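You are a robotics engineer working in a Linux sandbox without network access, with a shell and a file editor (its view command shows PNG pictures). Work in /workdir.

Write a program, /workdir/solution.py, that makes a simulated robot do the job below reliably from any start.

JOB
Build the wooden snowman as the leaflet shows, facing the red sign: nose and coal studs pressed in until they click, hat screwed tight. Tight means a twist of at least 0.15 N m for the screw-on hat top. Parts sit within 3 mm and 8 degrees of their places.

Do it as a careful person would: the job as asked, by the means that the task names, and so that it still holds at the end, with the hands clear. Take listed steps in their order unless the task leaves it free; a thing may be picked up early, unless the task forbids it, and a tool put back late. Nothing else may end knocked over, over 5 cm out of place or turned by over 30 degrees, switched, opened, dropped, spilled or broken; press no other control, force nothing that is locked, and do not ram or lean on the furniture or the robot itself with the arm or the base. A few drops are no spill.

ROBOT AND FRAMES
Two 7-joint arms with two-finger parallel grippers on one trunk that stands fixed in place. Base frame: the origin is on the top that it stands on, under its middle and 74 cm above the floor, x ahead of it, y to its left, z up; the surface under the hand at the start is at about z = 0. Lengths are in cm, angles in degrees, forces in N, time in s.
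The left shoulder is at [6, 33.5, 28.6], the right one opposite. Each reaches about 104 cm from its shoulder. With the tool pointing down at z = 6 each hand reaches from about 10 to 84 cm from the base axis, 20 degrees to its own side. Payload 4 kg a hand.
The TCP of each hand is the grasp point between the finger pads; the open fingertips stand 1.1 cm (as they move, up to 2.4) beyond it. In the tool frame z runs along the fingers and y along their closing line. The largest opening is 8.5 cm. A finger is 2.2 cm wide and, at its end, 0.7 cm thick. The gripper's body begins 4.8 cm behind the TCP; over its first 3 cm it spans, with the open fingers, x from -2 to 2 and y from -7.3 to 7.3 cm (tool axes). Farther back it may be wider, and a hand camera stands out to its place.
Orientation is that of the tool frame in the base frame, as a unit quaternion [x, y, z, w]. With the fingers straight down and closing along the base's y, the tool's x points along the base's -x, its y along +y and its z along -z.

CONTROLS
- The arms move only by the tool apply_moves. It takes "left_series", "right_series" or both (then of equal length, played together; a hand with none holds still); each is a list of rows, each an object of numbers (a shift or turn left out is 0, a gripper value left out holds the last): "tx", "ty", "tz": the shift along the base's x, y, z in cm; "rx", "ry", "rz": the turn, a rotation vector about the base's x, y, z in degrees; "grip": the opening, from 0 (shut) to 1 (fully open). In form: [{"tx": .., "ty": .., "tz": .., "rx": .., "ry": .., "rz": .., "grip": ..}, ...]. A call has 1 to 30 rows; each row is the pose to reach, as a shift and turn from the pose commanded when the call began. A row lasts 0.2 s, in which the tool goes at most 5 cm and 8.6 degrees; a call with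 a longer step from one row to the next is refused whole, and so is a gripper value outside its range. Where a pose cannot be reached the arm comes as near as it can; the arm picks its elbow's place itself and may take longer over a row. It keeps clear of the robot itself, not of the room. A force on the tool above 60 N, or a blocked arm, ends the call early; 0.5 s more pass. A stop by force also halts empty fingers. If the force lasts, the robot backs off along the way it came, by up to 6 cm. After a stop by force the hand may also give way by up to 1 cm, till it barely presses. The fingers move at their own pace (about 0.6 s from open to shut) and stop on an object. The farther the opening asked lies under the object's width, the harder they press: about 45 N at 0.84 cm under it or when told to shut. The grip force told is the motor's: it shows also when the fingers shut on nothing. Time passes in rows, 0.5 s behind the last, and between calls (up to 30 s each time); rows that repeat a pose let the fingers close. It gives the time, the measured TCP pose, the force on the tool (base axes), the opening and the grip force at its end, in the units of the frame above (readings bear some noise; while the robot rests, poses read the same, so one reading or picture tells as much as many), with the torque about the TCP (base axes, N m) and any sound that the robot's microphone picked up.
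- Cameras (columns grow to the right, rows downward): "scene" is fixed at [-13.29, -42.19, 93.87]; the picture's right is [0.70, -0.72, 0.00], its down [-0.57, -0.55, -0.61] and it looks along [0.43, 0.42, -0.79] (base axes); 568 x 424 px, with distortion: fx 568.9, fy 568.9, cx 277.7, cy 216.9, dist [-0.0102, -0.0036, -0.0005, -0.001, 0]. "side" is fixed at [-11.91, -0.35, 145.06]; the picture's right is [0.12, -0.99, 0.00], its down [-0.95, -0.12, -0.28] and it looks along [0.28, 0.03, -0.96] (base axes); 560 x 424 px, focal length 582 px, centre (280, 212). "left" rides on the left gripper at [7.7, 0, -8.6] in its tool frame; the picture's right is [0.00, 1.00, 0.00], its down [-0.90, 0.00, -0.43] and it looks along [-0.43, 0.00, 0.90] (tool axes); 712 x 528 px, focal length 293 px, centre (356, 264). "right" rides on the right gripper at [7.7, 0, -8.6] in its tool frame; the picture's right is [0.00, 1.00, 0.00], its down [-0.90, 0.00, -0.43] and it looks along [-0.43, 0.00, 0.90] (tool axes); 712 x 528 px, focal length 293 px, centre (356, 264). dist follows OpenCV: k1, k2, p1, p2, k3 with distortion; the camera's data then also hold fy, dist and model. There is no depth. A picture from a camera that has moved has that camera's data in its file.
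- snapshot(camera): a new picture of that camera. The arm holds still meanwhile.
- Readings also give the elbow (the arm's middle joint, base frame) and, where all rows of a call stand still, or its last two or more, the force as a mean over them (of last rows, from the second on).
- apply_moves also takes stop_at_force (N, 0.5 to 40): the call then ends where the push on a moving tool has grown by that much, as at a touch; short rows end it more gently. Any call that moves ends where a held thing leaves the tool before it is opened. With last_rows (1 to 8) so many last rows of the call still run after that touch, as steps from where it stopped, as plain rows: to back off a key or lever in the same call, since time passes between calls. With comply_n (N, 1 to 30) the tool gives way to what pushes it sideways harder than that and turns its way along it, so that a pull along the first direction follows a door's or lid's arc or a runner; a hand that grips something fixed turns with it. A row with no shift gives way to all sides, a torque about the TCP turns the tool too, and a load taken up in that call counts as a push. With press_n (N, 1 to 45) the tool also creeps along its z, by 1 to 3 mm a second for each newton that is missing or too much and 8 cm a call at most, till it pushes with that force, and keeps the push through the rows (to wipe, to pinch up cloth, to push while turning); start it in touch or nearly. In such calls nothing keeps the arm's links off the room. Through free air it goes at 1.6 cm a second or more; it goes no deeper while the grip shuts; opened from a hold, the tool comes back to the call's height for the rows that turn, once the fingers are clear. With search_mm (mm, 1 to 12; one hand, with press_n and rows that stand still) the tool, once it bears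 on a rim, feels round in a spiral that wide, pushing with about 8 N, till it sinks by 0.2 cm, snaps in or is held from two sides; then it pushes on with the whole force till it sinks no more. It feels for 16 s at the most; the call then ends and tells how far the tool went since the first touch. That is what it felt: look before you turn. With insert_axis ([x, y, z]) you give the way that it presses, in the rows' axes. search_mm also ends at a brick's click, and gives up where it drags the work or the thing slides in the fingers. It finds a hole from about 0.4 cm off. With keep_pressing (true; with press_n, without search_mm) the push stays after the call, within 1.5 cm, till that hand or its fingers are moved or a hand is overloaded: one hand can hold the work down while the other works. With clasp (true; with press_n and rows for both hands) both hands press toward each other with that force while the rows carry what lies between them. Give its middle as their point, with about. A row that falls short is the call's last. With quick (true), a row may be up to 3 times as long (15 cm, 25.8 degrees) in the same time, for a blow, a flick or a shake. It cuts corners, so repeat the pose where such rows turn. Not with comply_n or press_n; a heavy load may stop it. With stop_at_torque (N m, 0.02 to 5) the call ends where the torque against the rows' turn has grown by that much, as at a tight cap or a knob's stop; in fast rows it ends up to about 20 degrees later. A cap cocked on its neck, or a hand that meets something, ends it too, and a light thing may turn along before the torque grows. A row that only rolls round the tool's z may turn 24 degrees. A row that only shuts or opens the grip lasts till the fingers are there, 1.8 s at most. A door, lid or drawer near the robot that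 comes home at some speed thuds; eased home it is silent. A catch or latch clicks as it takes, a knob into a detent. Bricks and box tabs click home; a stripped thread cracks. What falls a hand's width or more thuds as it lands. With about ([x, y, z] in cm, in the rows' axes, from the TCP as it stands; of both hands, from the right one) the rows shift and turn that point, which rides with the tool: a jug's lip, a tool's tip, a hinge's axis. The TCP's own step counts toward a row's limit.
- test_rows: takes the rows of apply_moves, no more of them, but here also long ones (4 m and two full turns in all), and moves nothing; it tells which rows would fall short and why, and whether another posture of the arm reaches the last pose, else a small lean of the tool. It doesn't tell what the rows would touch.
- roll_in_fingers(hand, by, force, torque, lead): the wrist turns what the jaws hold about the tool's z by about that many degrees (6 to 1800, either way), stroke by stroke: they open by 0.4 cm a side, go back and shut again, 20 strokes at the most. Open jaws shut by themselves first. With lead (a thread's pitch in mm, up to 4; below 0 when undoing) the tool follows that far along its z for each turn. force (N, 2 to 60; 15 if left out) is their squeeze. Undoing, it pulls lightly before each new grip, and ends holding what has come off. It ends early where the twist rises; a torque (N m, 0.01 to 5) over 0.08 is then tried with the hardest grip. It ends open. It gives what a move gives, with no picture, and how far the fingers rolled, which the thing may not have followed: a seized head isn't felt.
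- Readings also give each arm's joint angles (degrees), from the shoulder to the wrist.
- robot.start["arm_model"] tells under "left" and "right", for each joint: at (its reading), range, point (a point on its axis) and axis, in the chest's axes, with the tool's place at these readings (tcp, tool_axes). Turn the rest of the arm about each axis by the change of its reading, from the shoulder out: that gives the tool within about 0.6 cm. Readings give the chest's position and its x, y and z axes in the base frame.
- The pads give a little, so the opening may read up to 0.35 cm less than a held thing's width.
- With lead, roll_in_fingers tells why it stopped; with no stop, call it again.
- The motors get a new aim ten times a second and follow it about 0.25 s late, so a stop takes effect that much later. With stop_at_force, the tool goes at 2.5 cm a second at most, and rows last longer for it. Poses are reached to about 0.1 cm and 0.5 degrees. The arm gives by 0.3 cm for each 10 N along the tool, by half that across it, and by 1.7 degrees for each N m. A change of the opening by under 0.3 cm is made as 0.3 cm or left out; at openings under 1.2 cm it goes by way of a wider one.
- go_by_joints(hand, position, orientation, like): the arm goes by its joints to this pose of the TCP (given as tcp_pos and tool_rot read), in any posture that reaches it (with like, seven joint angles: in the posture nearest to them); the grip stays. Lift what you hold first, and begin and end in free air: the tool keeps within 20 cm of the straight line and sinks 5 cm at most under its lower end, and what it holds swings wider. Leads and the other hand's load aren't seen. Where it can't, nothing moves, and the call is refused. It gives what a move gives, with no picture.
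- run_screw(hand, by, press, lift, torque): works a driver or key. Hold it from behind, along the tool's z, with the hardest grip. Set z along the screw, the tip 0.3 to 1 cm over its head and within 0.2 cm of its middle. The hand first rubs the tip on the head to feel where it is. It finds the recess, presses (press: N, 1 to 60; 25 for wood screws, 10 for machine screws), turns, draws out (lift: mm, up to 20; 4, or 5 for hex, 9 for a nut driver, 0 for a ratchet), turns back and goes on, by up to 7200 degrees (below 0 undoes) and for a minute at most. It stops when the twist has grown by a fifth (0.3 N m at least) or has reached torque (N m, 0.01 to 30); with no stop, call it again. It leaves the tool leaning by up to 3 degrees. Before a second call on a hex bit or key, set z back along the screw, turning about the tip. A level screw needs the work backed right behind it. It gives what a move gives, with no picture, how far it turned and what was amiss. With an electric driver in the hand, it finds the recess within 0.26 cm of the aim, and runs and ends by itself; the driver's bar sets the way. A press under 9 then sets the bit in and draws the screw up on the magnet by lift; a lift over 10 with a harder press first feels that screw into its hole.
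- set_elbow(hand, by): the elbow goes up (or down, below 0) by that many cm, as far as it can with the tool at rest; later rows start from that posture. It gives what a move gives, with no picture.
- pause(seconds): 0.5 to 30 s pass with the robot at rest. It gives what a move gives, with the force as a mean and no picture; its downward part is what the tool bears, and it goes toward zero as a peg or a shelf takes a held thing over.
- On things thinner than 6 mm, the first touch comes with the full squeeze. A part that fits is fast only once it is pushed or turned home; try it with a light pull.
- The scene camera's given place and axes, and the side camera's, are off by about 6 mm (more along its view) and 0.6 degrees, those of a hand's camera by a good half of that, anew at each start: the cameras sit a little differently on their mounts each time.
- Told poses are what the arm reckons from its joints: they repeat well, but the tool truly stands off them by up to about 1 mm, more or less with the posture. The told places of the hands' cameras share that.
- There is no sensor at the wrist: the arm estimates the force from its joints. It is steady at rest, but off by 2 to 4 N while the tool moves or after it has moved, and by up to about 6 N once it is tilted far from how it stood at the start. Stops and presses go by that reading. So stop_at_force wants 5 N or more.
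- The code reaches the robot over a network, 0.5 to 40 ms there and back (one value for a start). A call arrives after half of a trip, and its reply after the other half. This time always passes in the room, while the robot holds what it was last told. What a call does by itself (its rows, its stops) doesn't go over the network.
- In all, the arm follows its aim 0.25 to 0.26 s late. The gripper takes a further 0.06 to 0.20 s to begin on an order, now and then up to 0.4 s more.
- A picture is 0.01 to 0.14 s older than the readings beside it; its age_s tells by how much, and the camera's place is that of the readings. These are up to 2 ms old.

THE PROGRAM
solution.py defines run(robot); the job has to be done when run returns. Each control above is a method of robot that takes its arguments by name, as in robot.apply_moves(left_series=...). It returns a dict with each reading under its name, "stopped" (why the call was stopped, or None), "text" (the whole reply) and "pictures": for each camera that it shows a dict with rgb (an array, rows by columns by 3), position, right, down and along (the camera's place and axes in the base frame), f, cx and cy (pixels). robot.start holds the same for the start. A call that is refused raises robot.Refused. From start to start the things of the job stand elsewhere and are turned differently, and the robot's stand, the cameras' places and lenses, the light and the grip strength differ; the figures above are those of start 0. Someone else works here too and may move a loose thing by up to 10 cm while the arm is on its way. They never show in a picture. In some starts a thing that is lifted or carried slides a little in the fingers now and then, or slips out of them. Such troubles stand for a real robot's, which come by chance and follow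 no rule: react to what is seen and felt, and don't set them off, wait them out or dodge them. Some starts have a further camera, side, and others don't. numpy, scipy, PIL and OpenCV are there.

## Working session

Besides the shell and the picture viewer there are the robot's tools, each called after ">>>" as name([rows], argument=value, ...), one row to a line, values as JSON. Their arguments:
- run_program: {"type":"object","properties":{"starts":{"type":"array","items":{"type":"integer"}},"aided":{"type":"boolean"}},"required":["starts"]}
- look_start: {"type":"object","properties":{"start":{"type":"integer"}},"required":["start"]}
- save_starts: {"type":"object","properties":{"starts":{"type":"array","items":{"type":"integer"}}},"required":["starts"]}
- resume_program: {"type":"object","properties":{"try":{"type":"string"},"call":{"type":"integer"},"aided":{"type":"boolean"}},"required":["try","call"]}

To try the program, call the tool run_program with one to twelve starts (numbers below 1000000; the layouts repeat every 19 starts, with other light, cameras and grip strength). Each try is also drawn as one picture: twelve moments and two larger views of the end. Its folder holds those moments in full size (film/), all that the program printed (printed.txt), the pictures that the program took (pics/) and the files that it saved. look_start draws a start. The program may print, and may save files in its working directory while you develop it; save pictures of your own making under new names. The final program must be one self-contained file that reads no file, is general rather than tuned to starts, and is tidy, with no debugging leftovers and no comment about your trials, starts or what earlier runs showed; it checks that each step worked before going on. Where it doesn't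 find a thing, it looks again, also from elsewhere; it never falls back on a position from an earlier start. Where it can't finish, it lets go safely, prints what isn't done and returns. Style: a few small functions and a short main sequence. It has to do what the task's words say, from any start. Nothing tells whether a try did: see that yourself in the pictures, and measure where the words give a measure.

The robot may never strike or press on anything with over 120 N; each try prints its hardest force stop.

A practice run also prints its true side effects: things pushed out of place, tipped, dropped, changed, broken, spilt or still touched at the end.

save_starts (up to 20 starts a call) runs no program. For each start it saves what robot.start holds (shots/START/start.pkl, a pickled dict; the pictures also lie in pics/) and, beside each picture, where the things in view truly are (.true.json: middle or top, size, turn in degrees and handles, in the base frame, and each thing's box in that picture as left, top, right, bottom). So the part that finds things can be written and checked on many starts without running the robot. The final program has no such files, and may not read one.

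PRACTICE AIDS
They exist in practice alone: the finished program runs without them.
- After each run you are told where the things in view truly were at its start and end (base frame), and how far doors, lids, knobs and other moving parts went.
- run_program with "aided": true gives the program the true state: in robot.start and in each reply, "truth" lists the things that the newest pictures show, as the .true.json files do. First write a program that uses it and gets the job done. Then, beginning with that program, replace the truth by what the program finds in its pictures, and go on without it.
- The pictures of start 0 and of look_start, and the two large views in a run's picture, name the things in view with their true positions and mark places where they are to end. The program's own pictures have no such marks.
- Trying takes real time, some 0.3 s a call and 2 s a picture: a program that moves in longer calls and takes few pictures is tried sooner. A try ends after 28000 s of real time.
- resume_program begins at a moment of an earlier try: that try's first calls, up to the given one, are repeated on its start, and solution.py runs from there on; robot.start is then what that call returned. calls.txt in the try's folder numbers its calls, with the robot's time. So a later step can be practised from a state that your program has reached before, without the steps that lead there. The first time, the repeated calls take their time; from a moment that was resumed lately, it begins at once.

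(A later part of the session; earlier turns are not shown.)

>>> run_program(starts=[9,13,200,201,202,204], aided=true)

```text
start 9: the program ran to its end; ended at 4989 s after 2632 calls; force stops 0; side effects: none; picture: runs/021_start9/film.png
truly, at the start (base frame, cm): snowman stand middle [33.0, 7.2, 9.3], turned -174.0 degrees; big snowball middle [18.5, 11.8, 2.7], turned -85.0 degrees; middle snowball middle [20.2, 25.7, 2.3], turned -126.0 degrees; snowman head middle [36.9, 24.7, 1.9], turned -54.0 degrees; knitted scarf ring middle [44.5, 33.6, 0.5], turned -110.0 degrees; top hat brim middle [16.6, 4.2, 0.6], turned -78.0 degrees; twig arm middle [44.7, -9.8, 3.5], turned 0.0 degrees; twig arm middle [44.8, -14.8, 3.5], turned 0.0 degrees; little fir tree middle [30.4, -19.2, 3.6], turned -26.0 degrees; toy broom middle [44.8, -25.8, 4.8], turned -90.0 degrees; screw-on hat top middle [16.0, -10.0, 1.2], turned 15.0 degrees; carrot nose middle [28.1, -5.5, 0.6], turned 95.0 degrees; coal stud middle [33.9, -32.3, 0.7], turned -142.0 degrees; coal stud middle [43.9, -4.3, 0.7], turned -58.0 degrees; snowman leaflet middle [61.1, 4.2, 13.3], turned -91.0 degrees; peg board middle [42.0, -17.8, 0.9], turned -90.0 degrees
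truly, at the end (base frame, cm): snowman stand middle [34.3, 7.5, 9.3], turned -67.0 degrees; big snowball middle [34.3, 7.6, 4.5], turned -65.0 degrees; middle snowball middle [34.3, 7.6, 9.4], turned -67.0 degrees; snowman head middle [34.3, 7.5, 14.4], turned -66.0 degrees; knitted scarf ring middle [34.3, 7.5, 12.1], turned -13.0 degrees; top hat brim middle [34.2, 7.5, 16.8], turned -64.0 degrees; twig arm middle [44.7, -9.8, 3.5], turned 0.0 degrees; twig arm middle [44.8, -14.8, 3.5], turned 0.0 degrees; little fir tree middle [30.4, -19.2, 3.6], turned -26.0 degrees; toy broom middle [44.8, -25.8, 4.8], turned -90.0 degrees; screw-on hat top middle [34.3, 7.5, 18.6], turned 93.0 degrees; carrot nose middle [28.1, -5.5, 0.6], turned 95.0 degrees; coal stud middle [33.9, -32.3, 0.7], turned -142.0 degrees; coal stud middle [43.9, -4.3, 0.7], turned -58.0 degrees
hat: the right arm fell short
hat: the right arm fell short
hat: the right arm fell short
hat: the right arm fell short
hat: the right arm fell short
hat: the right arm fell short
hat: the right arm fell short
hat: the right arm fell short
hat: the right arm fell short
hat: the right arm fell short
not done: hat, stud1, stud2, nose, broom, tree, twig1, twig2

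start 13: the program ran to its end; ended at 4209 s after 2211 calls; force stops 0; side effects: none; picture: runs/021_start13/film.png
truly, at the start (base frame, cm): snowman stand middle [23.3, 14.0, 9.3], turned -89.0 degrees; big snowball middle [37.6, 17.7, 2.7], turned -91.0 degrees; middle snowball middle [20.7, 35.3, 2.3], turned -114.0 degrees; snowman head middle [39.2, 26.5, 1.9], turned -80.0 degrees; knitted scarf ring middle [11.7, 43.7, 0.5], turned 91.0 degrees; top hat brim middle [24.9, -2.3, 0.6], turned 18.0 degrees; twig arm middle [41.0, 1.1, 3.5], turned -4.0 degrees; twig arm middle [40.7, -3.9, 3.5], turned -4.0 degrees; little fir tree middle [22.3, -13.5, 3.6], turned 8.0 degrees; toy broom middle [39.9, -14.9, 4.8], turned -94.0 degrees; screw-on hat top middle [41.2, 7.9, 1.2], turned -15.0 degrees; carrot nose middle [28.4, -10.2, 0.6], turned 50.0 degrees; coal stud middle [45.2, 17.6, 0.7], turned 154.0 degrees; coal stud middle [18.5, -3.5, 0.7], turned 28.0 degrees; peg board middle [37.7, -6.7, 0.9], turned -94.0 degrees; snowman leaflet middle [59.1, 13.2, 13.3], turned -87.0 degrees
truly, at the end (base frame, cm): snowman stand middle [32.0, 15.9, 9.3], turned -70.0 degrees; big snowball middle [32.0, 16.0, 4.5], turned -70.0 degrees; middle snowball middle [32.0, 16.0, 9.5], turned -69.0 degrees; snowman head middle [16.0, 5.7, 1.9], turned -90.0 degrees; knitted scarf ring middle [32.0, 15.9, 12.2], turned 58.0 degrees; top hat brim middle [24.9, -2.3, 0.6], turned 18.0 degrees; twig arm middle [41.0, 1.1, 3.5], turned -4.0 degrees; twig arm middle [40.7, -3.9, 3.5], turned -4.0 degrees; little fir tree middle [22.3, -13.5, 3.6], turned 8.0 degrees; toy broom middle [39.9, -14.9, 4.8], turned -94.0 degrees; screw-on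 hat top middle [41.2, 7.9, 1.2], turned -15.0 degrees; carrot nose middle [28.4, -10.2, 0.6], turned 50.0 degrees; coal stud middle [45.2, 17.6, 0.7], turned 154.0 degrees; coal stud middle [18.5, -3.5, 0.7], turned 28.0 degrees
head: not where it should be: leaflet
head: the part slipped out of the fingers
head: the left arm was stopped: stopped (left hand): the arm was blocked (forearm on something outside); the commanded pose is now the measured one
head: there is no way to look there
head: there is no way to look there
head: there is no way to look there
head: not where it should be: leaflet
leaflet: the leaflet is not in sight
leaflet: there is no way to look there
leaflet: there is no way to look there
head: there is no way to look there
head: there is no way to look there
head: there is no way to look there
not done: head, brim, hat, stud1, stud2, nose, broom, tree, twig1, twig2

start 200: the program ran to its end; ended at 1593 s after 857 calls; force stops 0; side effects: none; picture: runs/021_start200/film.png
truly, at the start (base frame, cm): snowman stand middle [26.9, 13.1, 9.3], turned -4.0 degrees; big snowball middle [21.5, 27.3, 2.7], turned -83.0 degrees; middle snowball middle [29.7, 33.8, 2.3], turned -95.0 degrees; snowman head middle [32.3, 25.4, 1.9], turned -62.0 degrees; knitted scarf ring middle [12.5, 26.1, 0.5], turned -7.0 degrees; top hat brim middle [10.1, -1.6, 0.6], turned -41.0 degrees; twig arm middle [35.4, -6.3, 3.5], turned -4.0 degrees; twig arm middle [35.1, -11.3, 3.5], turned -4.0 degrees; little fir tree middle [17.9, -19.5, 3.6], turned 63.0 degrees; toy broom middle [34.3, -22.3, 4.8], turned -94.0 degrees; screw-on hat top middle [8.0, 8.8, 1.2], turned -165.0 degrees; carrot nose middle [46.7, -17.1, 0.6], turned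 -128.0 degrees; coal stud middle [37.0, 6.7, 0.7], turned -63.0 degrees; coal stud middle [17.2, 15.6, 0.7], turned 95.0 degrees; snowman leaflet middle [52.9, 18.8, 13.3], turned -96.0 degrees; peg board middle [32.1, -14.1, 0.9], turned -94.0 degrees
truly, at the end (base frame, cm): snowman stand middle [29.0, 13.0, 9.3], turned -70.0 degrees; big snowball middle [29.0, 13.1, 4.5], turned -70.0 degrees; middle snowball middle [29.1, 13.1, 9.5], turned -71.0 degrees; snowman head middle [31.3, 35.6, 2.1], turned -89.0 degrees; knitted scarf ring middle [28.9, 13.0, 12.2], turned 72.0 degrees; top hat brim middle [10.1, -1.6, 0.6], turned -41.0 degrees; twig arm middle [35.4, -6.3, 3.5], turned -4.0 degrees; twig arm middle [35.1, -11.3, 3.5], turned -4.0 degrees; little fir tree middle [17.9, -19.5, 3.6], turned 63.0 degrees; toy broom middle [34.3, -22.3, 4.8], turned -94.0 degrees; screw-on hat top middle [8.0, 8.8, 1.2], turned -165.0 degrees; carrot nose middle [46.7, -17.1, 0.6], turned -128.0 degrees; coal stud middle [37.0, 6.7, 0.7], turned -63.0 degrees; coal stud middle [17.2, 15.6, 0.7], turned 95.0 degrees; carousel pillar middle [37.5, -76.0, 7.1], turned -90.0 degrees
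head: not where it should be: leaflet
head: the part slipped out of the fingers
head: the left arm was stopped: stopped (left hand): the held thing left the tool; the commanded pose is now the measured one
head: there is no way to look there
head: there is no way to look there
head: there is no way to look there
head: there is no way to look there
head: there is no way to look there
head: there is no way to look there
head: there is no way to look there
not done: head, brim, hat, stud1, stud2, nose, broom, tree, twig1, twig2

start 201: the program ran to its end; ended at 5862 s after 3198 calls; force stops 0; side effects: none; picture: runs/021_start201/film.png
truly, at the start (base frame, cm): snowman stand middle [22.6, 11.4, 9.3], turned 20.0 degrees; big snowball middle [20.0, 26.3, 2.7], turned -92.0 degrees; middle snowball middle [19.8, 35.1, 2.3], turned -94.0 degrees; snowman head middle [43.8, 28.2, 1.9], turned -68.0 degrees; knitted scarf ring middle [45.0, 11.1, 0.5], turned 12.0 degrees; top hat brim middle [38.6, 19.4, 0.6], turned 14.0 degrees; twig arm middle [42.4, -5.7, 3.5], turned -3.0 degrees; twig arm middle [42.1, -10.7, 3.5], turned -3.0 degrees; little fir tree middle [37.1, 2.4, 3.6], turned -158.0 degrees; toy broom middle [41.5, -21.6, 4.8], turned -93.0 degrees; screw-on hat top middle [38.5, 10.8, 1.2], turned -83.0 degrees; carrot nose middle [17.0, -12.2, 0.6], turned 127.0 degrees; coal stud middle [20.1, 0.4, 0.7], turned 0.0 degrees; coal stud middle [40.4, -29.7, 0.7], turned 7.0 degrees; peg board middle [39.1, -13.5, 0.9], turned -93.0 degrees; snowman leaflet middle [60.9, 10.2, 13.3], turned -88.0 degrees
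truly, at the end (base frame, cm): snowman stand middle [25.8, 14.0, 9.3], turned -70.0 degrees; big snowball middle [25.9, 14.1, 4.5], turned -69.0 degrees; middle snowball middle [25.8, 14.1, 9.5], turned -69.0 degrees; snowman head middle [31.0, 32.9, 1.9], turned -91.0 degrees; knitted scarf ring middle [25.8, 14.0, 12.2], turned -37.0 degrees; top hat brim middle [38.6, 19.4, 0.6], turned 14.0 degrees; twig arm middle [42.4, -5.7, 3.5], turned -3.0 degrees; twig arm middle [42.1, -10.7, 3.5], turned -3.0 degrees; little fir tree middle [37.1, 2.4, 3.6], turned -158.0 degrees; toy broom middle [41.5, -21.6, 4.8], turned -93.0 degrees; screw-on hat top middle [38.5, 10.8, 1.2], turned -83.0 degrees; carrot nose middle [17.0, -12.2, 0.6], turned 127.0 degrees; coal stud middle [20.1, 0.4, 0.7], turned 0.0 degrees; coal stud middle [40.4, -29.7, 0.7], turned 7.0 degrees; snowman leaflet middle [60.9, 10.2, 13.3], turned -88.0 degrees; wood paint pot middle [63.5, 48.6, 3.1], turned -65.0 degrees
head: not where it should be: stand
head: not where it should be: leaflet
head: not where it should be: leaflet
head: not where it should be: leaflet
head: not where it should be: leaflet
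head: there is no free way for the left arm
head: there is no free way for the left arm
head: there is no free way for the left arm
head: there is no free way for the left arm
head: there is no free way for the left arm
there is no free way for the left arm
there is no free way for the left arm
there is no free way for the left arm
there is no free way for the left arm
not done: head, brim, hat, stud1, stud2, nose, broom, tree, twig1, twig2

start 202: the program ran to its end; ended at 2780 s after 1432 calls; force stops 0; side effects: none; picture: runs/021_start202/film.png
truly, at the start (base frame, cm): snowman stand middle [23.6, -4.3, 9.3], turned -55.0 degrees; big snowball middle [27.8, 11.9, 2.7], turned -86.0 degrees; middle snowball middle [27.5, 21.2, 2.3], turned -108.0 degrees; snowman head middle [43.7, 10.0, 1.9], turned -92.0 degrees; knitted scarf ring middle [38.3, -8.7, 0.5], turned -78.0 degrees; top hat brim middle [20.7, -24.4, 0.6], turned -45.0 degrees; twig arm middle [44.7, -17.0, 3.5], turned 2.0 degrees; twig arm middle [44.8, -22.0, 3.5], turned 2.0 degrees; little fir tree middle [31.4, -21.9, 3.6], turned 41.0 degrees; toy broom middle [45.1, -33.0, 4.8], turned -88.0 degrees; screw-on hat top middle [57.0, -29.8, 1.2], turned 130.0 degrees; carrot nose middle [21.8, -33.1, 0.6], turned 150.0 degrees; coal stud middle [40.0, -2.9, 0.7], turned -48.0 degrees; coal stud middle [46.5, -1.5, 0.7], turned 51.0 degrees; peg board middle [42.1, -25.1, 0.9], turned -88.0 degrees; snowman leaflet middle [60.7, -0.9, 13.3], turned -94.0 degrees
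truly, at the end (base frame, cm): snowman stand middle [33.7, 2.7, 9.3], turned -69.0 degrees; big snowball middle [33.7, 2.8, 4.5], turned -68.0 degrees; middle snowball middle [33.7, 2.8, 9.4], turned -68.0 degrees; snowman head middle [33.7, 2.8, 14.4], turned -69.0 degrees; knitted scarf ring middle [33.6, 2.8, 12.1], turned -79.0 degrees; top hat brim middle [33.7, 2.8, 16.8], turned 13.0 degrees; twig arm middle [35.0, -0.4, 11.8], turned 87.0 degrees; twig arm middle [32.3, 6.0, 11.7], turned -124.0 degrees; little fir tree middle [32.4, 7.7, 4.2], turned 99.0 degrees; toy broom middle [34.1, -2.5, 4.9], turned -91.0 degrees; screw-on hat top middle [33.7, 2.7, 18.6], turned 98.0 degrees; carrot nose middle [31.0, 1.8, 14.4], turned 111.0 degrees; coal stud middle [31.1, 1.7, 4.5], turned -68.0 degrees; coal stud middle [31.4, 1.9, 9.4], turned -68.0 degrees
middle: not where it should be: middle
hat: the right arm fell short
hat: the right arm fell short
hat: the right arm fell short
hat: the right arm fell short
hat: the right arm fell short
hat: the left arm fell short
stud1: the left arm fell short
nose: the nose could not be gripped as it lay
nose: the right arm fell short
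twig1: the left arm fell short
twig2: the right arm fell short
twig1: the twig does not lie as it seemed to
twig1: the left arm fell short
stand: not where it should be: broom
stud1: there is no way to press the stud in
stud1: there is no way to press the stud in
stud1: there is no way to press the stud in
stud1: there is no way to press the stud in
stud1: there is no way to press the stud in
stud1: there is no way to press the stud in
stud1: there is no way to press the stud in
stud1: there is no way to press the stud in
stud1: there is no way to press the stud in
not done: stud1

start 204: the program ran to its end; ended at 1119 s after 613 calls; force stops 0; side effects: none; picture: runs/021_start204/film.png
truly, at the start (base frame, cm): snowman stand middle [26.3, -1.4, 9.3], turned -88.0 degrees; big snowball middle [22.7, 12.4, 2.7], turned -61.0 degrees; middle snowball middle [28.6, 28.9, 2.3], turned -132.0 degrees; snowman head middle [34.4, 14.3, 1.9], turned -81.0 degrees; knitted scarf ring middle [13.6, 17.1, 0.5], turned 60.0 degrees; top hat brim middle [0.1, -20.7, 0.6], turned -86.0 degrees; twig arm middle [35.2, -16.2, 3.5], turned 6.0 degrees; twig arm middle [35.7, -21.2, 3.5], turned 6.0 degrees; little fir tree middle [46.3, -34.5, 3.6], turned 61.0 degrees; toy broom middle [36.9, -32.1, 4.8], turned -84.0 degrees; screw-on hat top middle [37.6, -3.0, 1.2], turned -11.0 degrees; carrot nose middle [11.1, -6.8, 0.6], turned 144.0 degrees; coal stud middle [10.9, -19.4, 0.7], turned 117.0 degrees; coal stud middle [21.5, -11.4, 0.7], turned -28.0 degrees; snowman leaflet middle [54.6, 9.9, 13.3], turned -97.0 degrees; peg board middle [33.2, -24.4, 0.9], turned -84.0 degrees
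truly, at the end (base frame, cm): snowman stand middle [32.0, 13.9, 9.3], turned -80.0 degrees; big snowball middle [32.1, 13.8, 4.5], turned -79.0 degrees; middle snowball middle [32.1, 13.9, 9.5], turned -79.0 degrees; snowman head middle [32.1, 13.9, 14.4], turned -81.0 degrees; knitted scarf ring middle [32.0, 13.9, 12.1], turned 131.0 degrees; top hat brim middle [32.0, 13.9, 16.8], turned -9.0 degrees; twig arm middle [35.2, -16.2, 3.5], turned 6.0 degrees; twig arm middle [35.7, -21.2, 3.5], turned 6.0 degrees; little fir tree middle [46.3, -34.5, 3.6], turned 61.0 degrees; toy broom middle [36.9, -32.1, 4.8], turned -84.0 degrees; screw-on hat top middle [37.6, -3.0, 1.2], turned -11.0 degrees; carrot nose middle [11.1, -6.8, 0.6], turned 144.0 degrees; coal stud middle [10.9, -19.4, 0.7], turned 117.0 degrees; coal stud middle [21.5, -11.4, 0.7], turned -28.0 degrees
stand: not where it should be: leaflet
big: not where it should be: leaflet
head: not where it should be: leaflet
hat: not where it should be: leaflet
hat: there is no way to get at the hat
hat: there is no way to get at the hat
hat: there is no way to get at the hat
hat: there is no way to get at the hat
hat: there is no way to get at the hat
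not done: hat, stud1, stud2, nose, broom, tree, twig1, twig2
```

```bash
cd /workdir; ls runs | tail -8
```

```text
019_start9
020_start9
021_start13
021_start200
021_start201
021_start202
021_start204
021_start9
```

```bash
cd /workdir/runs; for s in 9 13 200 201 202 204; do d=021_start$s; echo $s $(tail -1 $d/log.txt) looks $(grep -c '\] look ' $d/log.txt) hops $(grep -c ' go_by ' $d/log.txt) $(stat -c %y $d/log.txt | cut -c12-19) $(stat -c %y $d/look_001.pkl | cut -c12-19); done; grep -v '^\[[0-9]*\] [0-9]*s' 021_start9/log.txt | grep -n -A25 -m1 'insert hat' | cut -c1-200
```

```text
9 cpu 577.200199605 real 5623.521804094315 looks 451 hops 1459 17:17:23 15:43:49
13 cpu 516.1224887510001 real 4156.197127819061 looks 394 hops 1259 16:52:53 15:43:46
200 cpu 188.23779877299998 real 1542.3982100486755 looks 153 hops 523 16:09:20 15:43:48
201 cpu 937.197173157 real 5991.815676689148 looks 585 hops 1773 17:23:31 15:43:50
202 cpu 213.042706272 real 3717.0436697006226 looks 218 hops 804 16:45:53 15:44:07
204 cpu 174.57345829800002 real 1171.8796591758728 looks 101 hops 373 16:03:30 15:44:09
2747:>> insert hat
2748-   way to the place of the hat left 0.99 z [ 0.01  0.   -1.  ] x [0.89 0.45 0.01]
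2749-   way to look there right 0.76 z [-0.5   0.87 -0.  ] x [-0.  0.  1.]
2750-[2370] look 436 right stand
2751-     see stand * 8334 0.96 0.00 135 0.90
2752-     err stand[0.03 0.08 0.04]0 hat*[ 0.03 -0.13 -0.09]-1 nose[ 0.1  -0.01  0.08]-4
2753-[2371] look 437 left
2754-     err hat*[ 0.02 -0.08 -0.07]-1 nose[ 0.1  -0.01  0.08]-4
2755-[2373] look 438 right stand
2756-     see stand * 8515 0.96 0.00 138 0.88
2757-     err stand[0.03 0.08 0.04]0 hat*[ 0.05 -0.05 -0.08]-0 nose[ 0.1  -0.01  0.08]-4
2758-[2374] look 439 left
2759-     err hat*[ 0.05 -0.06 -0.13]-1 nose[ 0.1  -0.01  0.08]-4
2760-[2376] look 440 right stand
2761-     see stand * 8511 0.96 0.00 138 0.88
2762-     err stand[0.03 0.08 0.04]0 hat*[ 0.04 -0.08 -0.1 ]-1 nose[ 0.1  -0.01  0.08]-4
2763-[2377] look 441 left
2764-     err hat*[ 0.03 -0.09 -0.15]-1 nose[ 0.1  -0.01  0.08]-4
2765-[2380] look 442 right
2766-     err hat*[-0.03  0.09 -0.05]-1 nose[ 0.1  -0.01  0.08]-4
2767-   offset [-0.02 -0.02  0.75] 0.3
2768->> hold_stand
2769-   way to hold the stand right 0.85 z [-0.24  0.71 -0.67] x [-0.22  0.63  0.74]
2770-!! insert the right arm fell short
2771->> screw_tight hat
2772-   way to the hat left 1.07 z [ 0.  0. -1.] x [-0.56 -0.83 -0.01]
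```

```bash
cd /workdir/runs; grep -B8 -A3 -m3 'fell short' 021_start9/log.txt | cut -c1-260; echo; grep -B5 'fell short' 021_start202/log.txt | cut -c1-230
```

```text
[2381] 4249s apply r [41.1  -0.62 17.35] F [ 0.8 -2.6  1.3] w 0.0 [-14  72 -33  90 -48  77 144]    
[2382] 4251s go_by r [39.25  4.76 11.79] F [-1.5 -0.3  1.8] w 0.0 [ -3  61 -27 100 -54  57 143] dq 1   
[2383] 4252s go_by r [38.79  5.08  7.33] F [-1.1 -1.   2.7] w 0.0 [  8  50 -21 109 -61  37 142] dq 1   
[2384] 4255s apply r [37.83  7.85  4.73] F [-1.3 -2.4  2.9] w 0.0 [ 10  55 -24 108 -65  32 146] {'stop_at_force': 8}   
[2385] 4256s apply r [37.76  7.82  4.17] F [-3.9 -7.8 26.6] w 0.0 [  9  56 -25 108 -65  32 147] {'press_n': 30}   
[2386] 4280s roll_ l [33.14 13.16 21.  ] F [ 0.3  0.8 -0.7] w 4.15 [-15  23 -68 113  26  59  89] {'by': 360} {'fingers rolled': 360.0, 'strokes': 3}  
[2387] 4281s apply l [32.95 13.29 23.79] F [-1.   1.2  1.6] w 4.15 [-19  21 -71 110  22  64  93]    
[2388] 4282s apply r [38.87  4.96  5.99] F [-0.4 -1.8 -0.1] w 0.0 [  7  52 -22 109 -61  35 144]    
!! insert the right arm fell short
>> screw_tight hat
   way to the hat left 1.07 z [ 0.  0. -1.] x [-0.56 -0.83 -0.01]
[2389] 4285s go_by r [ 50.64 -15.31  13.92] F [2.1 0.7 0.2] w 0.0 [-17  39 -19 105 -44  47 105] dq 0   
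--
[2406] 4317s apply l [32.95 13.   25.2 ] F [0.6 0.6 0. ] w 4.15 [-12  15 -60 108  15  65  70]    
[2407] 4319s apply l [33.05 13.05 21.13] F [ 0.1 -0.1  1. ] w 4.15 [ -9  19 -57 113  19  58  66] {'stop_at_force': 12}   
[2408] 4320s apply l [33.06 13.04 21.15] F [ 0.1 -0.2  0.9] w 4.15 [ -9  19 -57 113  19  58  66]    
[2409] 4383s roll_ l [33.15 13.18 20.94] F [-0.2  0.5  2.5] w 4.15 [ -18   55 -102  113   53   86  175] {'by': 900} {'fingers rolled': 870.0, 'strokes': 6}  
[2410] 4454s roll_ l [33.15 13.22 20.78] F [-2.8  1.6  1. ] w 4.15 [ -17   54 -101  113   53   86  175] {'by': 900} {'fingers rolled': 900.0, 'strokes': 6}  
[2411] 4478s roll_ l [33.09 13.15 20.74] F [-1.1  1.1 -0.2] w 4.15 [-18  30 -76 113  33  64  99] {'by': 900} {'fingers rolled': 70.0, 'strokes': 3} the twist at the wrist rose to the torque asked for 
[2412] 4479s apply l [33.1  13.22 26.33] F [-2.1  2.4  1.8] w 4.15 [-23  26 -82 106  27  72 104]    
[2413] 4480s apply r [33.62  3.22  6.04] F [ 0.1 -1.2 -0.9] w 0.0 [ 20  47  -2 120  99 -47 -17]    
!! screw_tight the right arm fell short
>> screw_tight hat
   way to the hat left 1.01 z [ 0.  0. -1.] x [0.9  0.44 0.01]
[2414] 4482s go_by r [34.87 -0.3   9.43] F [-0.2  0.9 -0.5] w 0.0 [ 17  42   0 120 107 -51 -23] dq 0   
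--
     see hat * 2433 0.92 0.04 35 1.00
     err hat[-0.04 -0.03 -0.23]0 nose[ 0.1  -0.01  0.08]-4
[2436] 4532s apply l [33.14 13.11 24.42] F [-1.8 -0.7  1.8] w 4.15 [-11  16 -58 109  15  64 -79]    
[2437] 4535s apply l [33.06 13.14 20.24] F [0.6 0.9 1.7] w 4.15 [ -7  19 -55 114  20  56 -83] {'stop_at_force': 12}   
[2438] 4536s apply l [33.1  13.19 20.27] F [0.7 1.5 1.4] w 4.15 [ -8  19 -55 114  19  56 -82]    
[2439] 4547s roll_ l [33.17 13.2  20.32] F [0.3 0.5 1.3] w 4.15 [ -7  19 -54 114  19  56 -82] {'by': 900} {'fingers rolled': 0.0, 'strokes': 2} the twist at the wrist rose to the torque asked for 
[2440] 4548s apply l [32.99 13.07 25.55] F [-0.5  0.7 -0.3] w 4.15 [-11  14 -57 108  13  64 -76]    
[2441] 4550s apply r [36.75  2.62  5.03] F [ 0.7 -2.1  0.5] w 0.0 [ 13  57  -2 113 101 -60 -11]    
!! screw_tight the right arm fell short
>> screw_tight hat
   way to the hat left 1.07 z [ 0.  0. -1.] x [-1.   -0.06 -0.  ]
[2442] 4552s go_by r [38.02 -0.9  15.18] F [-0.4 -1.2  1.8] w 0.0 [  9  43   0 113 112 -67 -25] dq 0   

[710] 1340s roll_ l [31.88  6.94 20.83] F [ 0.2 -0.9  1. ] w 4.16 [ -7  47 -90 108  48  77 175] {'by': 900} {'fingers rolled': 840.0, 'strokes': 6}  
[711] 1412s roll_ l [31.94  7.01 20.64] F [-1.1  0.4  0.9] w 4.16 [ -7  48 -91 108  49  79 176] {'by': 900} {'fingers rolled': 900.0, 'strokes': 6}  
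[712] 1437s roll_ l [31.88  7.02 20.61] F [ 0.1 -0.6  0.6] w 4.16 [ -4  32 -71 108  32  64 118] {'by': 900} {'fingers rolled': 143.0, 'strokes': 3} the twist at the wrist rose to the torque asked for 
[713] 1439s apply l [31.81  7.04 26.23] F [ 0.  -0.2  0.4] w 4.16 [ -8  28 -76 101  28  73 122]    
[714] 1440s apply r [32.41 -2.8   6.05] F [-0.5 -2.7 -2.5] w 0.0 [ 12  46  -2 125 105 -48 -13]    
!! screw_tight the right arm fell short
--
[739] 1495s apply l [31.86  7.06 20.49] F [-1.3  0.   0.2] w 4.16 [  12   20  -43  108   16   58 -142] {'stop_at_force': 12}   
[740] 1496s apply l [31.83  7.07 20.5 ] F [ 0.  -0.2  0.7] w 4.16 [  12   20  -43  109   16   57 -143]    
[741] 1508s roll_ l [31.88  7.14 20.57] F [-0.9 -1.2  0.5] w 4.16 [  12   20  -43  109   16   57 -139] {'by': 900} {'fingers rolled': 2.0, 'strokes': 2} the twist at the wrist rose to the torque asked for 
[742] 1509s apply l [31.73  6.98 25.5 ] F [-0.1  0.3 -0.2] w 4.16 [  10   16  -44  103   12   66 -135]    
[743] 1511s apply r [37.42 -0.9   5.89] F [ 0.1 -0.2 -1.8] w 0.0 [ 14  48  -1 115 110 -50 -23]    
!! screw_tight the right arm fell short
--
[765] 1553s apply l [32.52  5.94 20.47] F [-1.1 -0.1  2.3] w 4.16 [  13   22  -44  106   18   59 -144] {'stop_at_force': 12}   
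[766] 1554s apply l [32.51  5.93 20.5 ] F [-0.2  0.5  2.5] w 4.16 [  13   22  -44  106   18   59 -144]    
[767] 1565s roll_ l [32.54  5.93 20.55] F [-1.5  0.4  0.9] w 4.16 [  14   22  -43  106   18   59 -141] {'by': 900} {'fingers rolled': 1.0, 'strokes': 2} the twist at the wrist rose to the torque asked for 
[768] 1567s apply l [31.83  7.09 25.52] F [-1.3 -0.5 -0.2] w 4.16 [  10   16  -45  103   13   66 -136]    
[769] 1568s apply r [35.18 -2.37  5.93] F [ 1.8 -2.2 -2.6] w 0.0 [ 12  47  -2 120 108 -49 -18]    
!! screw_tight the right arm fell short
--
[793] 1619s apply l [32.49  5.85 20.42] F [1.1 0.2 2.8] w 4.16 [ 12  22 -44 107  18  58  87] {'stop_at_force': 12}   
[794] 1620s apply l [32.48  5.87 20.37] F [ 0.8 -0.4  1.9] w 4.16 [ 13  22 -44 106  19  58  87]    
[795] 1631s roll_ l [32.54  5.82 20.46] F [-0.9 -0.8  1.2] w 4.16 [ 13  22 -44 106  19  59  88] {'by': 900} {'fingers rolled': 0.0, 'strokes': 2} the twist at the wrist rose to the torque asked for 
[796] 1633s apply l [32.45  5.94 25.54] F [0.3 0.6 0.3] w 4.16 [ 10  18 -46 101  15  67  91]    
[797] 1634s apply r [37.99 -2.09  5.94] F [ 0.  -1.4 -2.4] w 0.0 [ 12  48  -2 115 110 -51 -22]    
!! screw_tight the right arm fell short
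--
[820] 1686s apply l [32.83  5.41 20.47] F [-1.3 -0.3  2.6] w 4.16 [  15   22  -40  105   17   59 -134] {'stop_at_force': 12}   
[821] 1687s apply l [32.91  5.35 20.47] F [-0.6  0.9  2.9] w 4.16 [  15   22  -40  106   17   58 -135]    
[822] 1698s roll_ l [32.86  5.4  20.56] F [ 0.6 -0.9  2.2] w 4.16 [  16   22  -40  106   16   58 -133] {'by': 900} {'fingers rolled': 2.0, 'strokes': 2} the twist at the wrist rose to the torque asked for 
[823] 1700s apply l [32.49  5.78 25.52] F [-0.7 -0.3  0.1] w 4.16 [  14   17  -41  101   12   66 -129]    
[824] 1701s apply r [35.48 -3.79  5.92] F [ 1.1 -2.  -1.1] w 0.0 [ 10  47  -2 121 108 -49 -17]    
!! screw_tight the right arm fell short
--
[846] 1747s apply r [33.2   4.03 20.29] F [-0.4 -1.2  1.9] w 4.16 [  54   26    0   93    0   61 -101] {'stop_at_force': 12}   
[847] 1748s apply r [33.21  4.03 20.3 ] F [-0.9 -1.   0.2] w 4.16 [  54   26    0   93    0   62 -101]    
[848] 1759s roll_ r [33.23  4.07 20.35] F [0.2 1.  0.1] w 4.16 [  54   26    0   93    0   61 -102] {'by': 900} {'fingers rolled': 1.0, 'strokes': 2} the twist at the wrist rose to the torque asked for 
[849] 1761s apply r [32.82  5.36 25.52] F [ 0.2 -1.5 -0.8] w 4.16 [  55   24    0   86    0   70 -103]    
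[850] 1762s apply l [39.82 12.82  6.18] F [-0.9 -1.1 -0.2] w 0.0 [ -9  55 -20  96 -24  63 143]    
!! screw_tight the left arm fell short
--
     err stud1*[ 0.12 -0.    0.01]-4
   offset [-0.    0.   -0.01] 0.9
[926] 1917s apply r [29.65  1.94  6.13] F [-0.5 -1.8 -2.4] w 2.24 [ 37  37   4 122 -66  35  45]    
[927] 1918s apply r [26.93  1.08  6.09] F [ 0.9 -1.6 -2.7] w 2.24 [ 37  35   1 128 -73  31  52]    
[928] 1920s apply l [40.61 12.07  5.21] F [-1.   1.  -0.3] w 0.0 [-10  65 -20  88 -27  73 147]    
!! insert the left arm fell short
--
     err stud1[ 0.19  0.07 -0.  ]-7 stud2[0.13 0.03 0.08]-6 nose*[0.11 0.02 0.02]1
   offset [0.04 0.   0.11] 0.8
[1100] 2245s apply l [28.97  4.39 16.37] F [0.8 0.  1.6] w 1.96 [  22   18    4  136  -71   42 -148]    
[1101] 2246s apply l [26.66  3.71 16.37] F [ 2.9 -0.7  0.2] w 1.96 [  25   16    2  140  -76   39 -146]    
[1102] 2248s apply r [33.08 -5.7   6.04] F [ 1.6 -1.9 -1. ] w 0.0 [  7  46  -2 127 105 -48 -11]    
!! insert the right arm fell short
--
     err twig1*[0.06 0.08 0.14]1
   offset [-0.15  0.13  0.07] 1.1
[1266] 2486s apply r [34.86 -1.87 13.99] F [-0.4 -3.  -2.8] w 2.16 [  9  40  -2 119 -67  60 -77]    
[1267] 2487s apply r [35.67 -4.89 16.04] F [-0.1 -1.3 -2.8] w 2.16 [  6  37   0 118 -62  64 -80]    
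[1268] 2488s apply l [40.97  9.25  6.17] F [ 0.1 -1.8 -0.2] w 0.0 [ -5  56 -20  93 -26  62 140]    
!! insert the left arm fell short
--
     err twig1[-0.14  0.5   0.07]6 twig2*[-0.   -0.03  0.01]0
   offset [0.03 0.01 0.04] 0.3
[1315] 2569s apply l [31.15  9.8  14.64] F [1.5 0.2 2. ] w 2.16 [  15   19   -2  128  -45   42 -111]    
[1316] 2570s apply l [30.08 12.48 16.65] F [ 0.9 -1.1  1. ] w 2.16 [  13   15    1  130  -42   47 -111]    
[1317] 2571s apply r [35.79 -6.21  4.96] F [-0.1 -2.3 -2.8] w 0.0 [  1  57  -1 118 109 -60  -6]    
!! insert the right arm fell short
--
     err broom[ 0.2   0.25 -0.18]-3 twig1*[-0.01 -0.03  0.01]0
   offset [ 0.04 -0.1   0.05] 0.3
[1361] 2633s apply r [35.42 -3.16 13.88] F [ 1.8 -1.5 -1.1] w 2.2 [  8  40  -3 114 121 -61  85]    
[1362] 2635s apply r [36.07 -6.46 16.  ] F [ 0.3 -0.1 -2.3] w 2.2 [  5  37  -1 113 126 -66  84]    
[1363] 2636s apply l [41.6   7.59  6.19] F [ 1.1 -1.3 -1. ] w 0.0 [  7  55  -4  92 -38  69 148]    
!! insert the left arm fell short
```

```bash
cd /workdir/runs; for s in 9 13 200 201 202 204; do echo == $s; grep '^>>\|^!!' 021_start$s/log.txt | cut -c4-40 | grep -v '^take\|^hold_st' | python -c "
import sys,itertools
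L=[l.strip() for l in sys.stdin]
out=[];i=0
while i<len(L):
    best=(1,1)
    for p in range(1,6):
        k=1
        while L[i+k*p:i+(k+1)*p]==L[i:i+p]: k+=1
        if k>1 and k*p>best[0]*best[1]: best=(k,p)
    k,p=best
    out.append(L[i] if k==1 else '%dx(%s)'%(k,', '.join(L[i:i+p]))); i+=k*p
print('; '.join(out))"; done
```

```text
== 9
search stand; survey; search stud2; set_up stand; set_aside stand; put_down stand; fetch big; face big; insert big; face big; 51x(fetch middle, face middle, set_aside middle, put_down middle); fetch middle; face middle; insert middle; face middle; fetch scarf; insert scarf; 11x(fetch head, face head, set_aside head, put_down head); fetch head; face head; insert head; face head; fetch brim; insert brim; face big; fetch hat; insert hat; insert the right arm fell short; 9x(screw_tight hat, screw_tight the right arm fell short); clear_away
== 13
search stand; survey; search stud2; set_up stand; set_aside big; put_down big; set_up stand; set_aside stand; put_down stand; fetch big; face big; insert big; face big; fetch middle; face middle; insert middle; face middle; fetch scarf; insert scarf; fetch head; face head; face not where it should be: leaflet; 31x(fetch head, face head, set_aside head, put_down head); fetch head; face head; set_aside head; search head; fetch head; face head; fetch head; 3x(insert head, insert there is no way to look there); insert head; 2x(put_down head, fetch head, face head, set_aside head); search leaflet; search the leaflet is not in sight; 2x(search leaflet, survey, survey there is no way to look there); 21x(fetch head, face head, set_aside head, put_down head); fetch head; face head; 3x(insert head, insert there is no way to look there); clear_away; put_down head
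== 200
search stand; survey; set_up stand; set_aside stand; put_down stand; fetch big; face big; set_aside big; put_down big; fetch big; face big; insert big; face big; 9x(fetch middle, face middle, set_aside middle, put_down middle); fetch middle; face middle; insert middle; face middle; fetch scarf; insert scarf; fetch head; face head; face not where it should be: leaflet; 5x(fetch head, face head, set_aside head, put_down head); put_down the part slipped out of the; search head; search the left arm was stopped: stop; 7x(search head, survey, survey there is no way to look there); clear_away
== 201
search stand; survey; set_up stand; set_aside stand; put_down stand; fetch big; face big; set_aside big; put_down big; fetch big; face big; insert big; 2x(face big); 37x(fetch middle, face middle, set_aside middle, put_down middle); fetch middle; face middle; insert middle; face middle; fetch scarf; insert scarf; 24x(fetch head, face head, set_aside head, put_down head); fetch head; face head; face not where it should be: stand; search stand; 14x(fetch head, face head, set_aside head, put_down head); fetch head; face head; face not where it should be: leaflet; 6x(fetch head, face head, set_aside head, put_down head); fetch head; face head; face not where it should be: leaflet; fetch head; face head; set_aside head; put_down head; fetch head; face head; face not where it should be: leaflet; search leaflet; 5x(fetch head, face head, set_aside head, put_down head); fetch head; face head; face not where it should be: leaflet; 5x(fetch head, face head, face there is no free way for the lef); clear_away
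== 202
search stand; survey; set_up stand; set_aside big; put_down big; set_up stand; set_aside stand; put_down stand; fetch big; face big; insert big; face big; fetch middle; face middle; set_aside middle; put_down middle; 2x(fetch middle, face middle); 7x(set_aside middle, put_down middle, fetch middle, face middle); insert middle; face middle; fetch scarf; insert scarf; fetch head; face head; insert head; face head; fetch brim; insert brim; face big; fetch hat; insert hat; 5x(screw_tight hat, screw_tight the right arm fell short); screw_tight hat; screw_tight the left arm fell short; screw_tight hat; fetch stud1; insert stud1; insert the left arm fell short; click_in stud1; fetch stud2; insert stud2; click_in stud2; fetch nose; set_aside nose; nudge nose; set_aside the nose could not be gripp; search nose; fetch nose; insert nose; insert the right arm fell short; click_in stud1; click_in stud2; click_in nose; fetch broom; insert broom; fetch tree; insert tree; fetch twig1; insert twig1; insert the left arm fell short; fetch twig2; insert twig2; insert the right arm fell short; 2x(fetch twig1); insert twig1; insert the left arm fell short; inspect stand; inspect not where it should be: broom; search broom; inspect stand; click_in nose; 9x(click_in stud1, click_in there is no way to press the); clear_away
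== 204
search stand; survey; set_up stand; set_aside head; put_down head; 2x(set_up stand, set_aside big); put_down big; set_up stand; set_aside stand; put_down stand; fetch big; face big; face not where it should be: leaflet; 2x(fetch big, face big, set_aside big, put_down big); fetch big; face big; insert big; face big; fetch middle; face middle; set_aside middle; put_down middle; fetch middle; face middle; insert middle; face middle; fetch scarf; insert scarf; fetch head; face head; set_aside head; put_down head; fetch head; face head; face not where it should be: leaflet; fetch head; face head; set_aside head; put_down head; fetch head; face head; insert head; face head; fetch brim; insert brim; 2x(fetch hat); 4x(set_aside hat, nudge hat, nudge there is no way to get at the h, fetch hat); set_aside hat; nudge hat; nudge there is no way to get at the h; clear_away
```

```bash
cd /workdir/runs; grep -v '^\[[0-9]*\] [0-9]*s' 021_start9/log.txt | grep -A75 -m1 'fetch middle' | cut -c1-170
```

```text
>> fetch middle
>> face middle
   way to look there right 0.38 z [ 0.35  0.35 -0.87] x [-0.61 -0.61 -0.5 ]
[115] look 22 right middle
     see middle * 4097 0.87 0.08 74 1.00
     err middle[ 0.08 -0.09 -0.05]36
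   orient middle 0.87 0.40 0.85
   marks [0.   0.39 0.   0.   0.48]
   way to look there right 0.87 z [-0.18  0.68 -0.71] x [ 0.18 -0.68 -0.71]
[118] look 23 right middle
     see middle * 4092 0.82 0.13 74 0.95
     err middle[ 0.08 -0.1  -0.05]-179
   orient middle 1.54 0.58 1.32
   marks [0.   0.59 0.   0.95 0.  ]
   way to look there left 0.87 z [-0.18 -0.68 -0.71] x [ 0.18  0.68 -0.71]
[128] look 24 left middle
     see middle * 4301 0.78 0.15 76 0.97
     err middle[ 0.06 -0.07 -0.05]1
   orient middle 2.12 0.69 1.22
   marks [0.   0.7  0.   0.96 0.46]
   way to look there left 0.95 z [-0.5   0.   -0.87] x [ 0.87 -0.   -0.5 ]
[131] look 25 left middle
     see middle * 4158 0.89 0.05 75 1.00
     err middle[ 0.07 -0.08 -0.05]1
   orient middle 2.99 1.08 1.46
   marks [0.   1.08 0.   0.95 0.96]
>> set_aside middle
   plan middle [25.   30.    0.05] [33.05 13.1   7.39] ('left', 1.01, 'h', 2.25, 'tilt 42', 'cam', 'low') 0.7s
   plan middle [20.28 25.61  0.  ] [25.   30.    0.05] ('left', 0.97, 'h', 2.25, 'tilt 42', 'cam', 'low') 0.4s
>> take middle
   way to the middle left 0.97 z [-0.64 -0.19 -0.74] x [ 0.71  0.21 -0.67]
[135] look 26 left middle
     see middle * 4780 0.73 0.20 80 0.91
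     err middle[ 0.09 -0.08 -0.05]-0
>> put_down middle
   way to put the middle down left 0.99 z [-0.41 -0.53 -0.74] x [ 0.45  0.59 -0.67]
   way to look there left 0.39 z [ 0.43 -0.75 -0.5 ] x [ 0.25 -0.43  0.87]
[150] look 27 left middle
     see middle * 4571 0.85 0.12 78 0.95
     err middle[ 0.01 -0.11 -0.05]-0
>> fetch middle
>> face middle
   way to look there left 0.3 z [ 0.43 -0.75 -0.5 ] x [ 0.25 -0.43  0.87]
[153] look 28 left middle
     see middle * 4124 0.88 0.09 74 1.00
     err middle[ 0.   -0.12 -0.05]-0
   orient middle 0.84 0.34 0.88
   marks [0.   0.34 0.   0.   0.5 ]
   way to look there left 0.88 z [-0.13  0.48 -0.87] x [ 0.22 -0.84 -0.5 ]
[160] look 29 left middle
     see middle * 4177 0.84 0.07 75 0.96
     err middle[ 0.01 -0.14 -0.05]2
   orient middle 1.67 0.71 0.68
   marks [0.   0.71 0.   0.46 0.5 ]
   way to look there left 0.93 z [-0.18 -0.68 -0.71] x [ 0.18  0.68 -0.71]
[165] look 30 left middle
     see middle * 4291 0.74 0.17 76 0.96
     err middle[ 0.02 -0.12 -0.05]2
   orient middle 2.26 0.87 0.93
   marks [0.   0.86 0.   0.46 0.92]
   way to look there left 0.96 z [-0.71  0.   -0.71] x [ 0.71 -0.   -0.71]
[168] look 31 left middle
     see middle * 4188 0.79 0.18 75 0.99
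     err middle[ 0.03 -0.11 -0.05]1
   orient middle 2.35 0.98 0.93
   marks [0.   0.98 0.   0.46 0.92]
>> set_aside middle
   plan middle [31.   33.    0.05] [33.04 13.12  7.39] ('left', 1.0, 'h', 2.25, 'tilt 42', 'cam', 'low') 0.6s
   plan middle [24.95 29.89  0.  ] [31.   33.    0.05] ('left', 1.01, 'h', 2.25, 'tilt 42', 'cam', 'low') 0.4s
>> take middle
   way to the middle left 1.01 z [-0.52 -0.42 -0.74] x [ 0.58  0.46 -0.67]
[172] look 32 left middle
     see middle * 4780 0.72 0.21 80 0.91
     err middle[ 0.04 -0.1  -0.05]1
>> put_down middle
   way to put the middle down left 0.99 z [-0.53 -0.4  -0.74] x [ 0.59  0.46 -0.67]
```

```bash
cd /workdir/runs; for s in 13 200 204 201; do echo == $s; grep -v '^\[[0-9]*\] [0-9]*s' 021_start$s/log.txt | grep -B7 -m2 'should be: leaflet' | cut -c1-170; done
```

```text
== 13
   marks [-0.05  0.86  0.    0.22  0.18]
   way to look there left 0.95 z [-0.5   0.   -0.87] x [ 0.87 -0.   -0.5 ]
[259] look 47 left head
     see leaflet  248654 0.10 0.78 0 0.00
     see head * 2953 0.88 0.08 0 0.00
   locate leaflet 3.5
     err head[-0.14  0.06 -0.05]1 stud2[-0.12  0.02 -0.03]-7
!! face not where it should be: leaflet
--
>> take head
   way to the head left 1.07 z [ 0.  0. -1.] x [-0.04 -1.   -0.  ]
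[1500] look 254 left head
     see leaflet  53 0.07 0.87 0 0.00
     see head * 3341 0.83 0.04 67 1.00
   locate leaflet -0.0
     err board[-0.14  0.29 -0.  ]0 broom[-0.09  0.35  0.  ]0 twig1[-0.1   0.3  -0.05]0 twig2[-0.14  0.31 -0.05]0 head[-0.08  0.25 -0.05]-1
!! take not where it should be: leaflet
== 200
   marks [-0.    1.16  0.    0.57  0.26]
   way to look there left 0.93 z [-0.5   0.   -0.87] x [ 0.87 -0.   -0.5 ]
[626] look 103 left head
     see leaflet  246334 0.09 0.80 0 0.00
     see head * 3078 0.91 0.03 0 0.00
   locate leaflet 4.4
     err head[-0.13 -0.02 -0.05]-0 nose[-0.36  0.55  0.39]2
!! face not where it should be: leaflet
== 204
>> take big
   way to the big right 0.8 z [-0.53  0.41 -0.74] x [ 0.59 -0.45 -0.67]
[75] look 9 right big
     see leaflet  165627 0.18 0.79 0 0.00
     see big * 6457 0.87 0.08 17 1.00
   locate leaflet 5.9
     err big[ 0.04 -0.22  0.  ]-29 nose[ 0.22 -0.23  0.07]-3 stud2[ 0.21 -0.11 -0.01]-7
!! take not where it should be: leaflet
--
   way to look there left 0.6 z [-0.25 -0.43 -0.87] x [ 0.43  0.75 -0.5 ]
   tree search
[133] look 16 left big
     see big * 5294 0.91 0.04 0 0.00
     see leaflet  183274 0.06 0.80 0 0.00
   locate leaflet 3.5
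     err big[-0.   -0.14  0.  ]150 stud2[ 0.11 -0.05 -0.11]-5
!! face not where it should be: leaflet
== 201
   marks [0.   0.37 0.   0.18 0.24]
   way to look there left 0.99 z [-0.13  0.48 -0.87] x [ 0.22 -0.84 -0.5 ]
[2759] look 503 left head
     see leaflet  121 0.00 1.00 0 0.00
     see head * 3073 0.86 0.07 64 1.00
   locate leaflet 4.6
     err head[ 0.11 -0.04 -0.05]-0 broom[-0.05  0.3   0.  ]0 twig1[-0.01  0.33 -0.05]0 twig2[-0.    0.35 -0.05]0 nose[ 0.26  0.23 -0.01]-0 stud1[ 0.18  0.28 -0.  ]0 stud2
!! face not where it should be: leaflet
--
   marks [0.   0.74 0.   0.42 0.17]
   way to look there left 1.01 z [-0.25 -0.43 -0.87] x [ 0.43  0.75 -0.5 ]
[2950] look 542 left head
     see head * 3060 0.88 0.08 0 0.00
     see leaflet  233724 0.10 0.83 0 0.00
   locate leaflet 4.0
     err head[ 0.14 -0.09 -0.05]0 broom[-0.04  0.31  0.  ]0 twig1[-0.01  0.33 -0.05]0 twig2[-0.    0.36 -0.05]0 nose[ 0.26  0.23 -0.01]-0 stud1[ 0.19  0.28 -0.  ]0 stud2[
!! face not where it should be: leaflet
```

```bash
cd /workdir; cat dev/rp.py | head -60
```

```text
"""Replay of logged looks with the current source."""
import sys, glob, pickle, time, os, numpy as np
sys.path.insert(0, '/workdir/dev')
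from PIL import Image
import vis
src = ''.join(open(f).read() + '\n' for f in sorted(glob.glob('/workdir/src/[a-z]_*.py'))) + open('/workdir/dev/log.py').read().split('_look = Eyes.look')[0]
SRC = f'/tmp/rp_src{os.getpid()}.py'; open(SRC, 'w').write(src); exec(compile(src, SRC, 'exec'))
log = print
def rundir(r): return r if '/' in r else glob.glob('/workdir/runs/' + r.replace(':', '_start'))[0]
def load(run, k):
    d = pickle.load(open(rundir(run) + '/look_%03d.pkl' % k, 'rb'))
    f = sorted((x for x in glob.glob(rundir(run) + '/pics/*.png') if not os.path.basename(x).startswith('000')), key=lambda x: int(os.path.basename(x).split('_')[0]))[k - 1:]
    p = d['reply']['pictures'][d['hand']]; assert d['hand'] in f[0]
    d['file'] = f[0]; p['rgb'] = np.array(Image.open(f[0]).convert('RGB')); return d
class Tape:
    class Refused(Exception): pass
    def __init__(s, d): s.start = s.r = d['reply']; s.n = 0
    def snapshot(s, camera): return s.r
def cell_at(run, k):
    d = load(run, k); cell = Cell(Tape(d)); restore(cell, d['before']); return cell, d, cell.arms[d['hand'] == 'right']
def feed(cell, d):
    cell.robot.r = d['reply']
    for a in cell.arms: a.note(d['reply'])
    return cell.arms[d['hand'] == 'right']
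def overlay(cell, pic, zoom=2, box=None, dots=True):
    im = cv2.resize((pic.image * pic.lens.table).clip(0, 255).astype(np.uint8), None, fx=zoom, fy=zoom, interpolation=cv2.INTER_CUBIC)
    pic.draw(cell)
    for k, p in enumerate(pic.patches[1:], 1):
        if p.thing is None or not dots: continue
        for q in pic.rim(k)[1]: cv2.circle(im, tuple((((q + .5) * zoom - .5) * 16).round().astype(int).tolist()), 12, (255, 0, 255), -1, cv2.LINE_AA, 4)
    return im[box[1] * zoom:box[3] * zoom, box[0] * zoom:box[2] * zoom] if box else im
def around(pic, point, half):
    u, v = np.clip(pic.project(np.array(point))[0], half, [712 - half, 528 - half]).astype(int); return u - half, v - half, u + half, v + half
def tiles(ims, cols):
    ims = list(ims) + [ims[0] * 0] * (-len(ims) % cols)
    return np.vstack([np.hstack(ims[i:i + cols]) for i in range(0, len(ims), cols)])
if __name__ == '__main__':
    # rp.py run out thing half zoom cols looks...
    run, out, name, half, zoom, cols = sys.argv[1:7]; ims = []
    for k in map(int, sys.argv[7:]):
        cell, d, arm = cell_at(run, k); at = apply(cell.things[name].pose, MIDDLE.get(kind(name), 0) * Z) if name in cell.things else cell.seat(name)[:3, 3]
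        pic = Picture(cell, arm, cell.eyes.lenses[arm]); cell.eyes.refine(pic)
        im = overlay(cell, pic, int(zoom), around(pic, at, int(half)) if int(half) else None).copy(); cv2.putText(im, str(k), (4, 18), 0, .6, (255, 255, 0), 2); ims.append(im)
    vis.save(out, tiles(ims, int(cols)))
```

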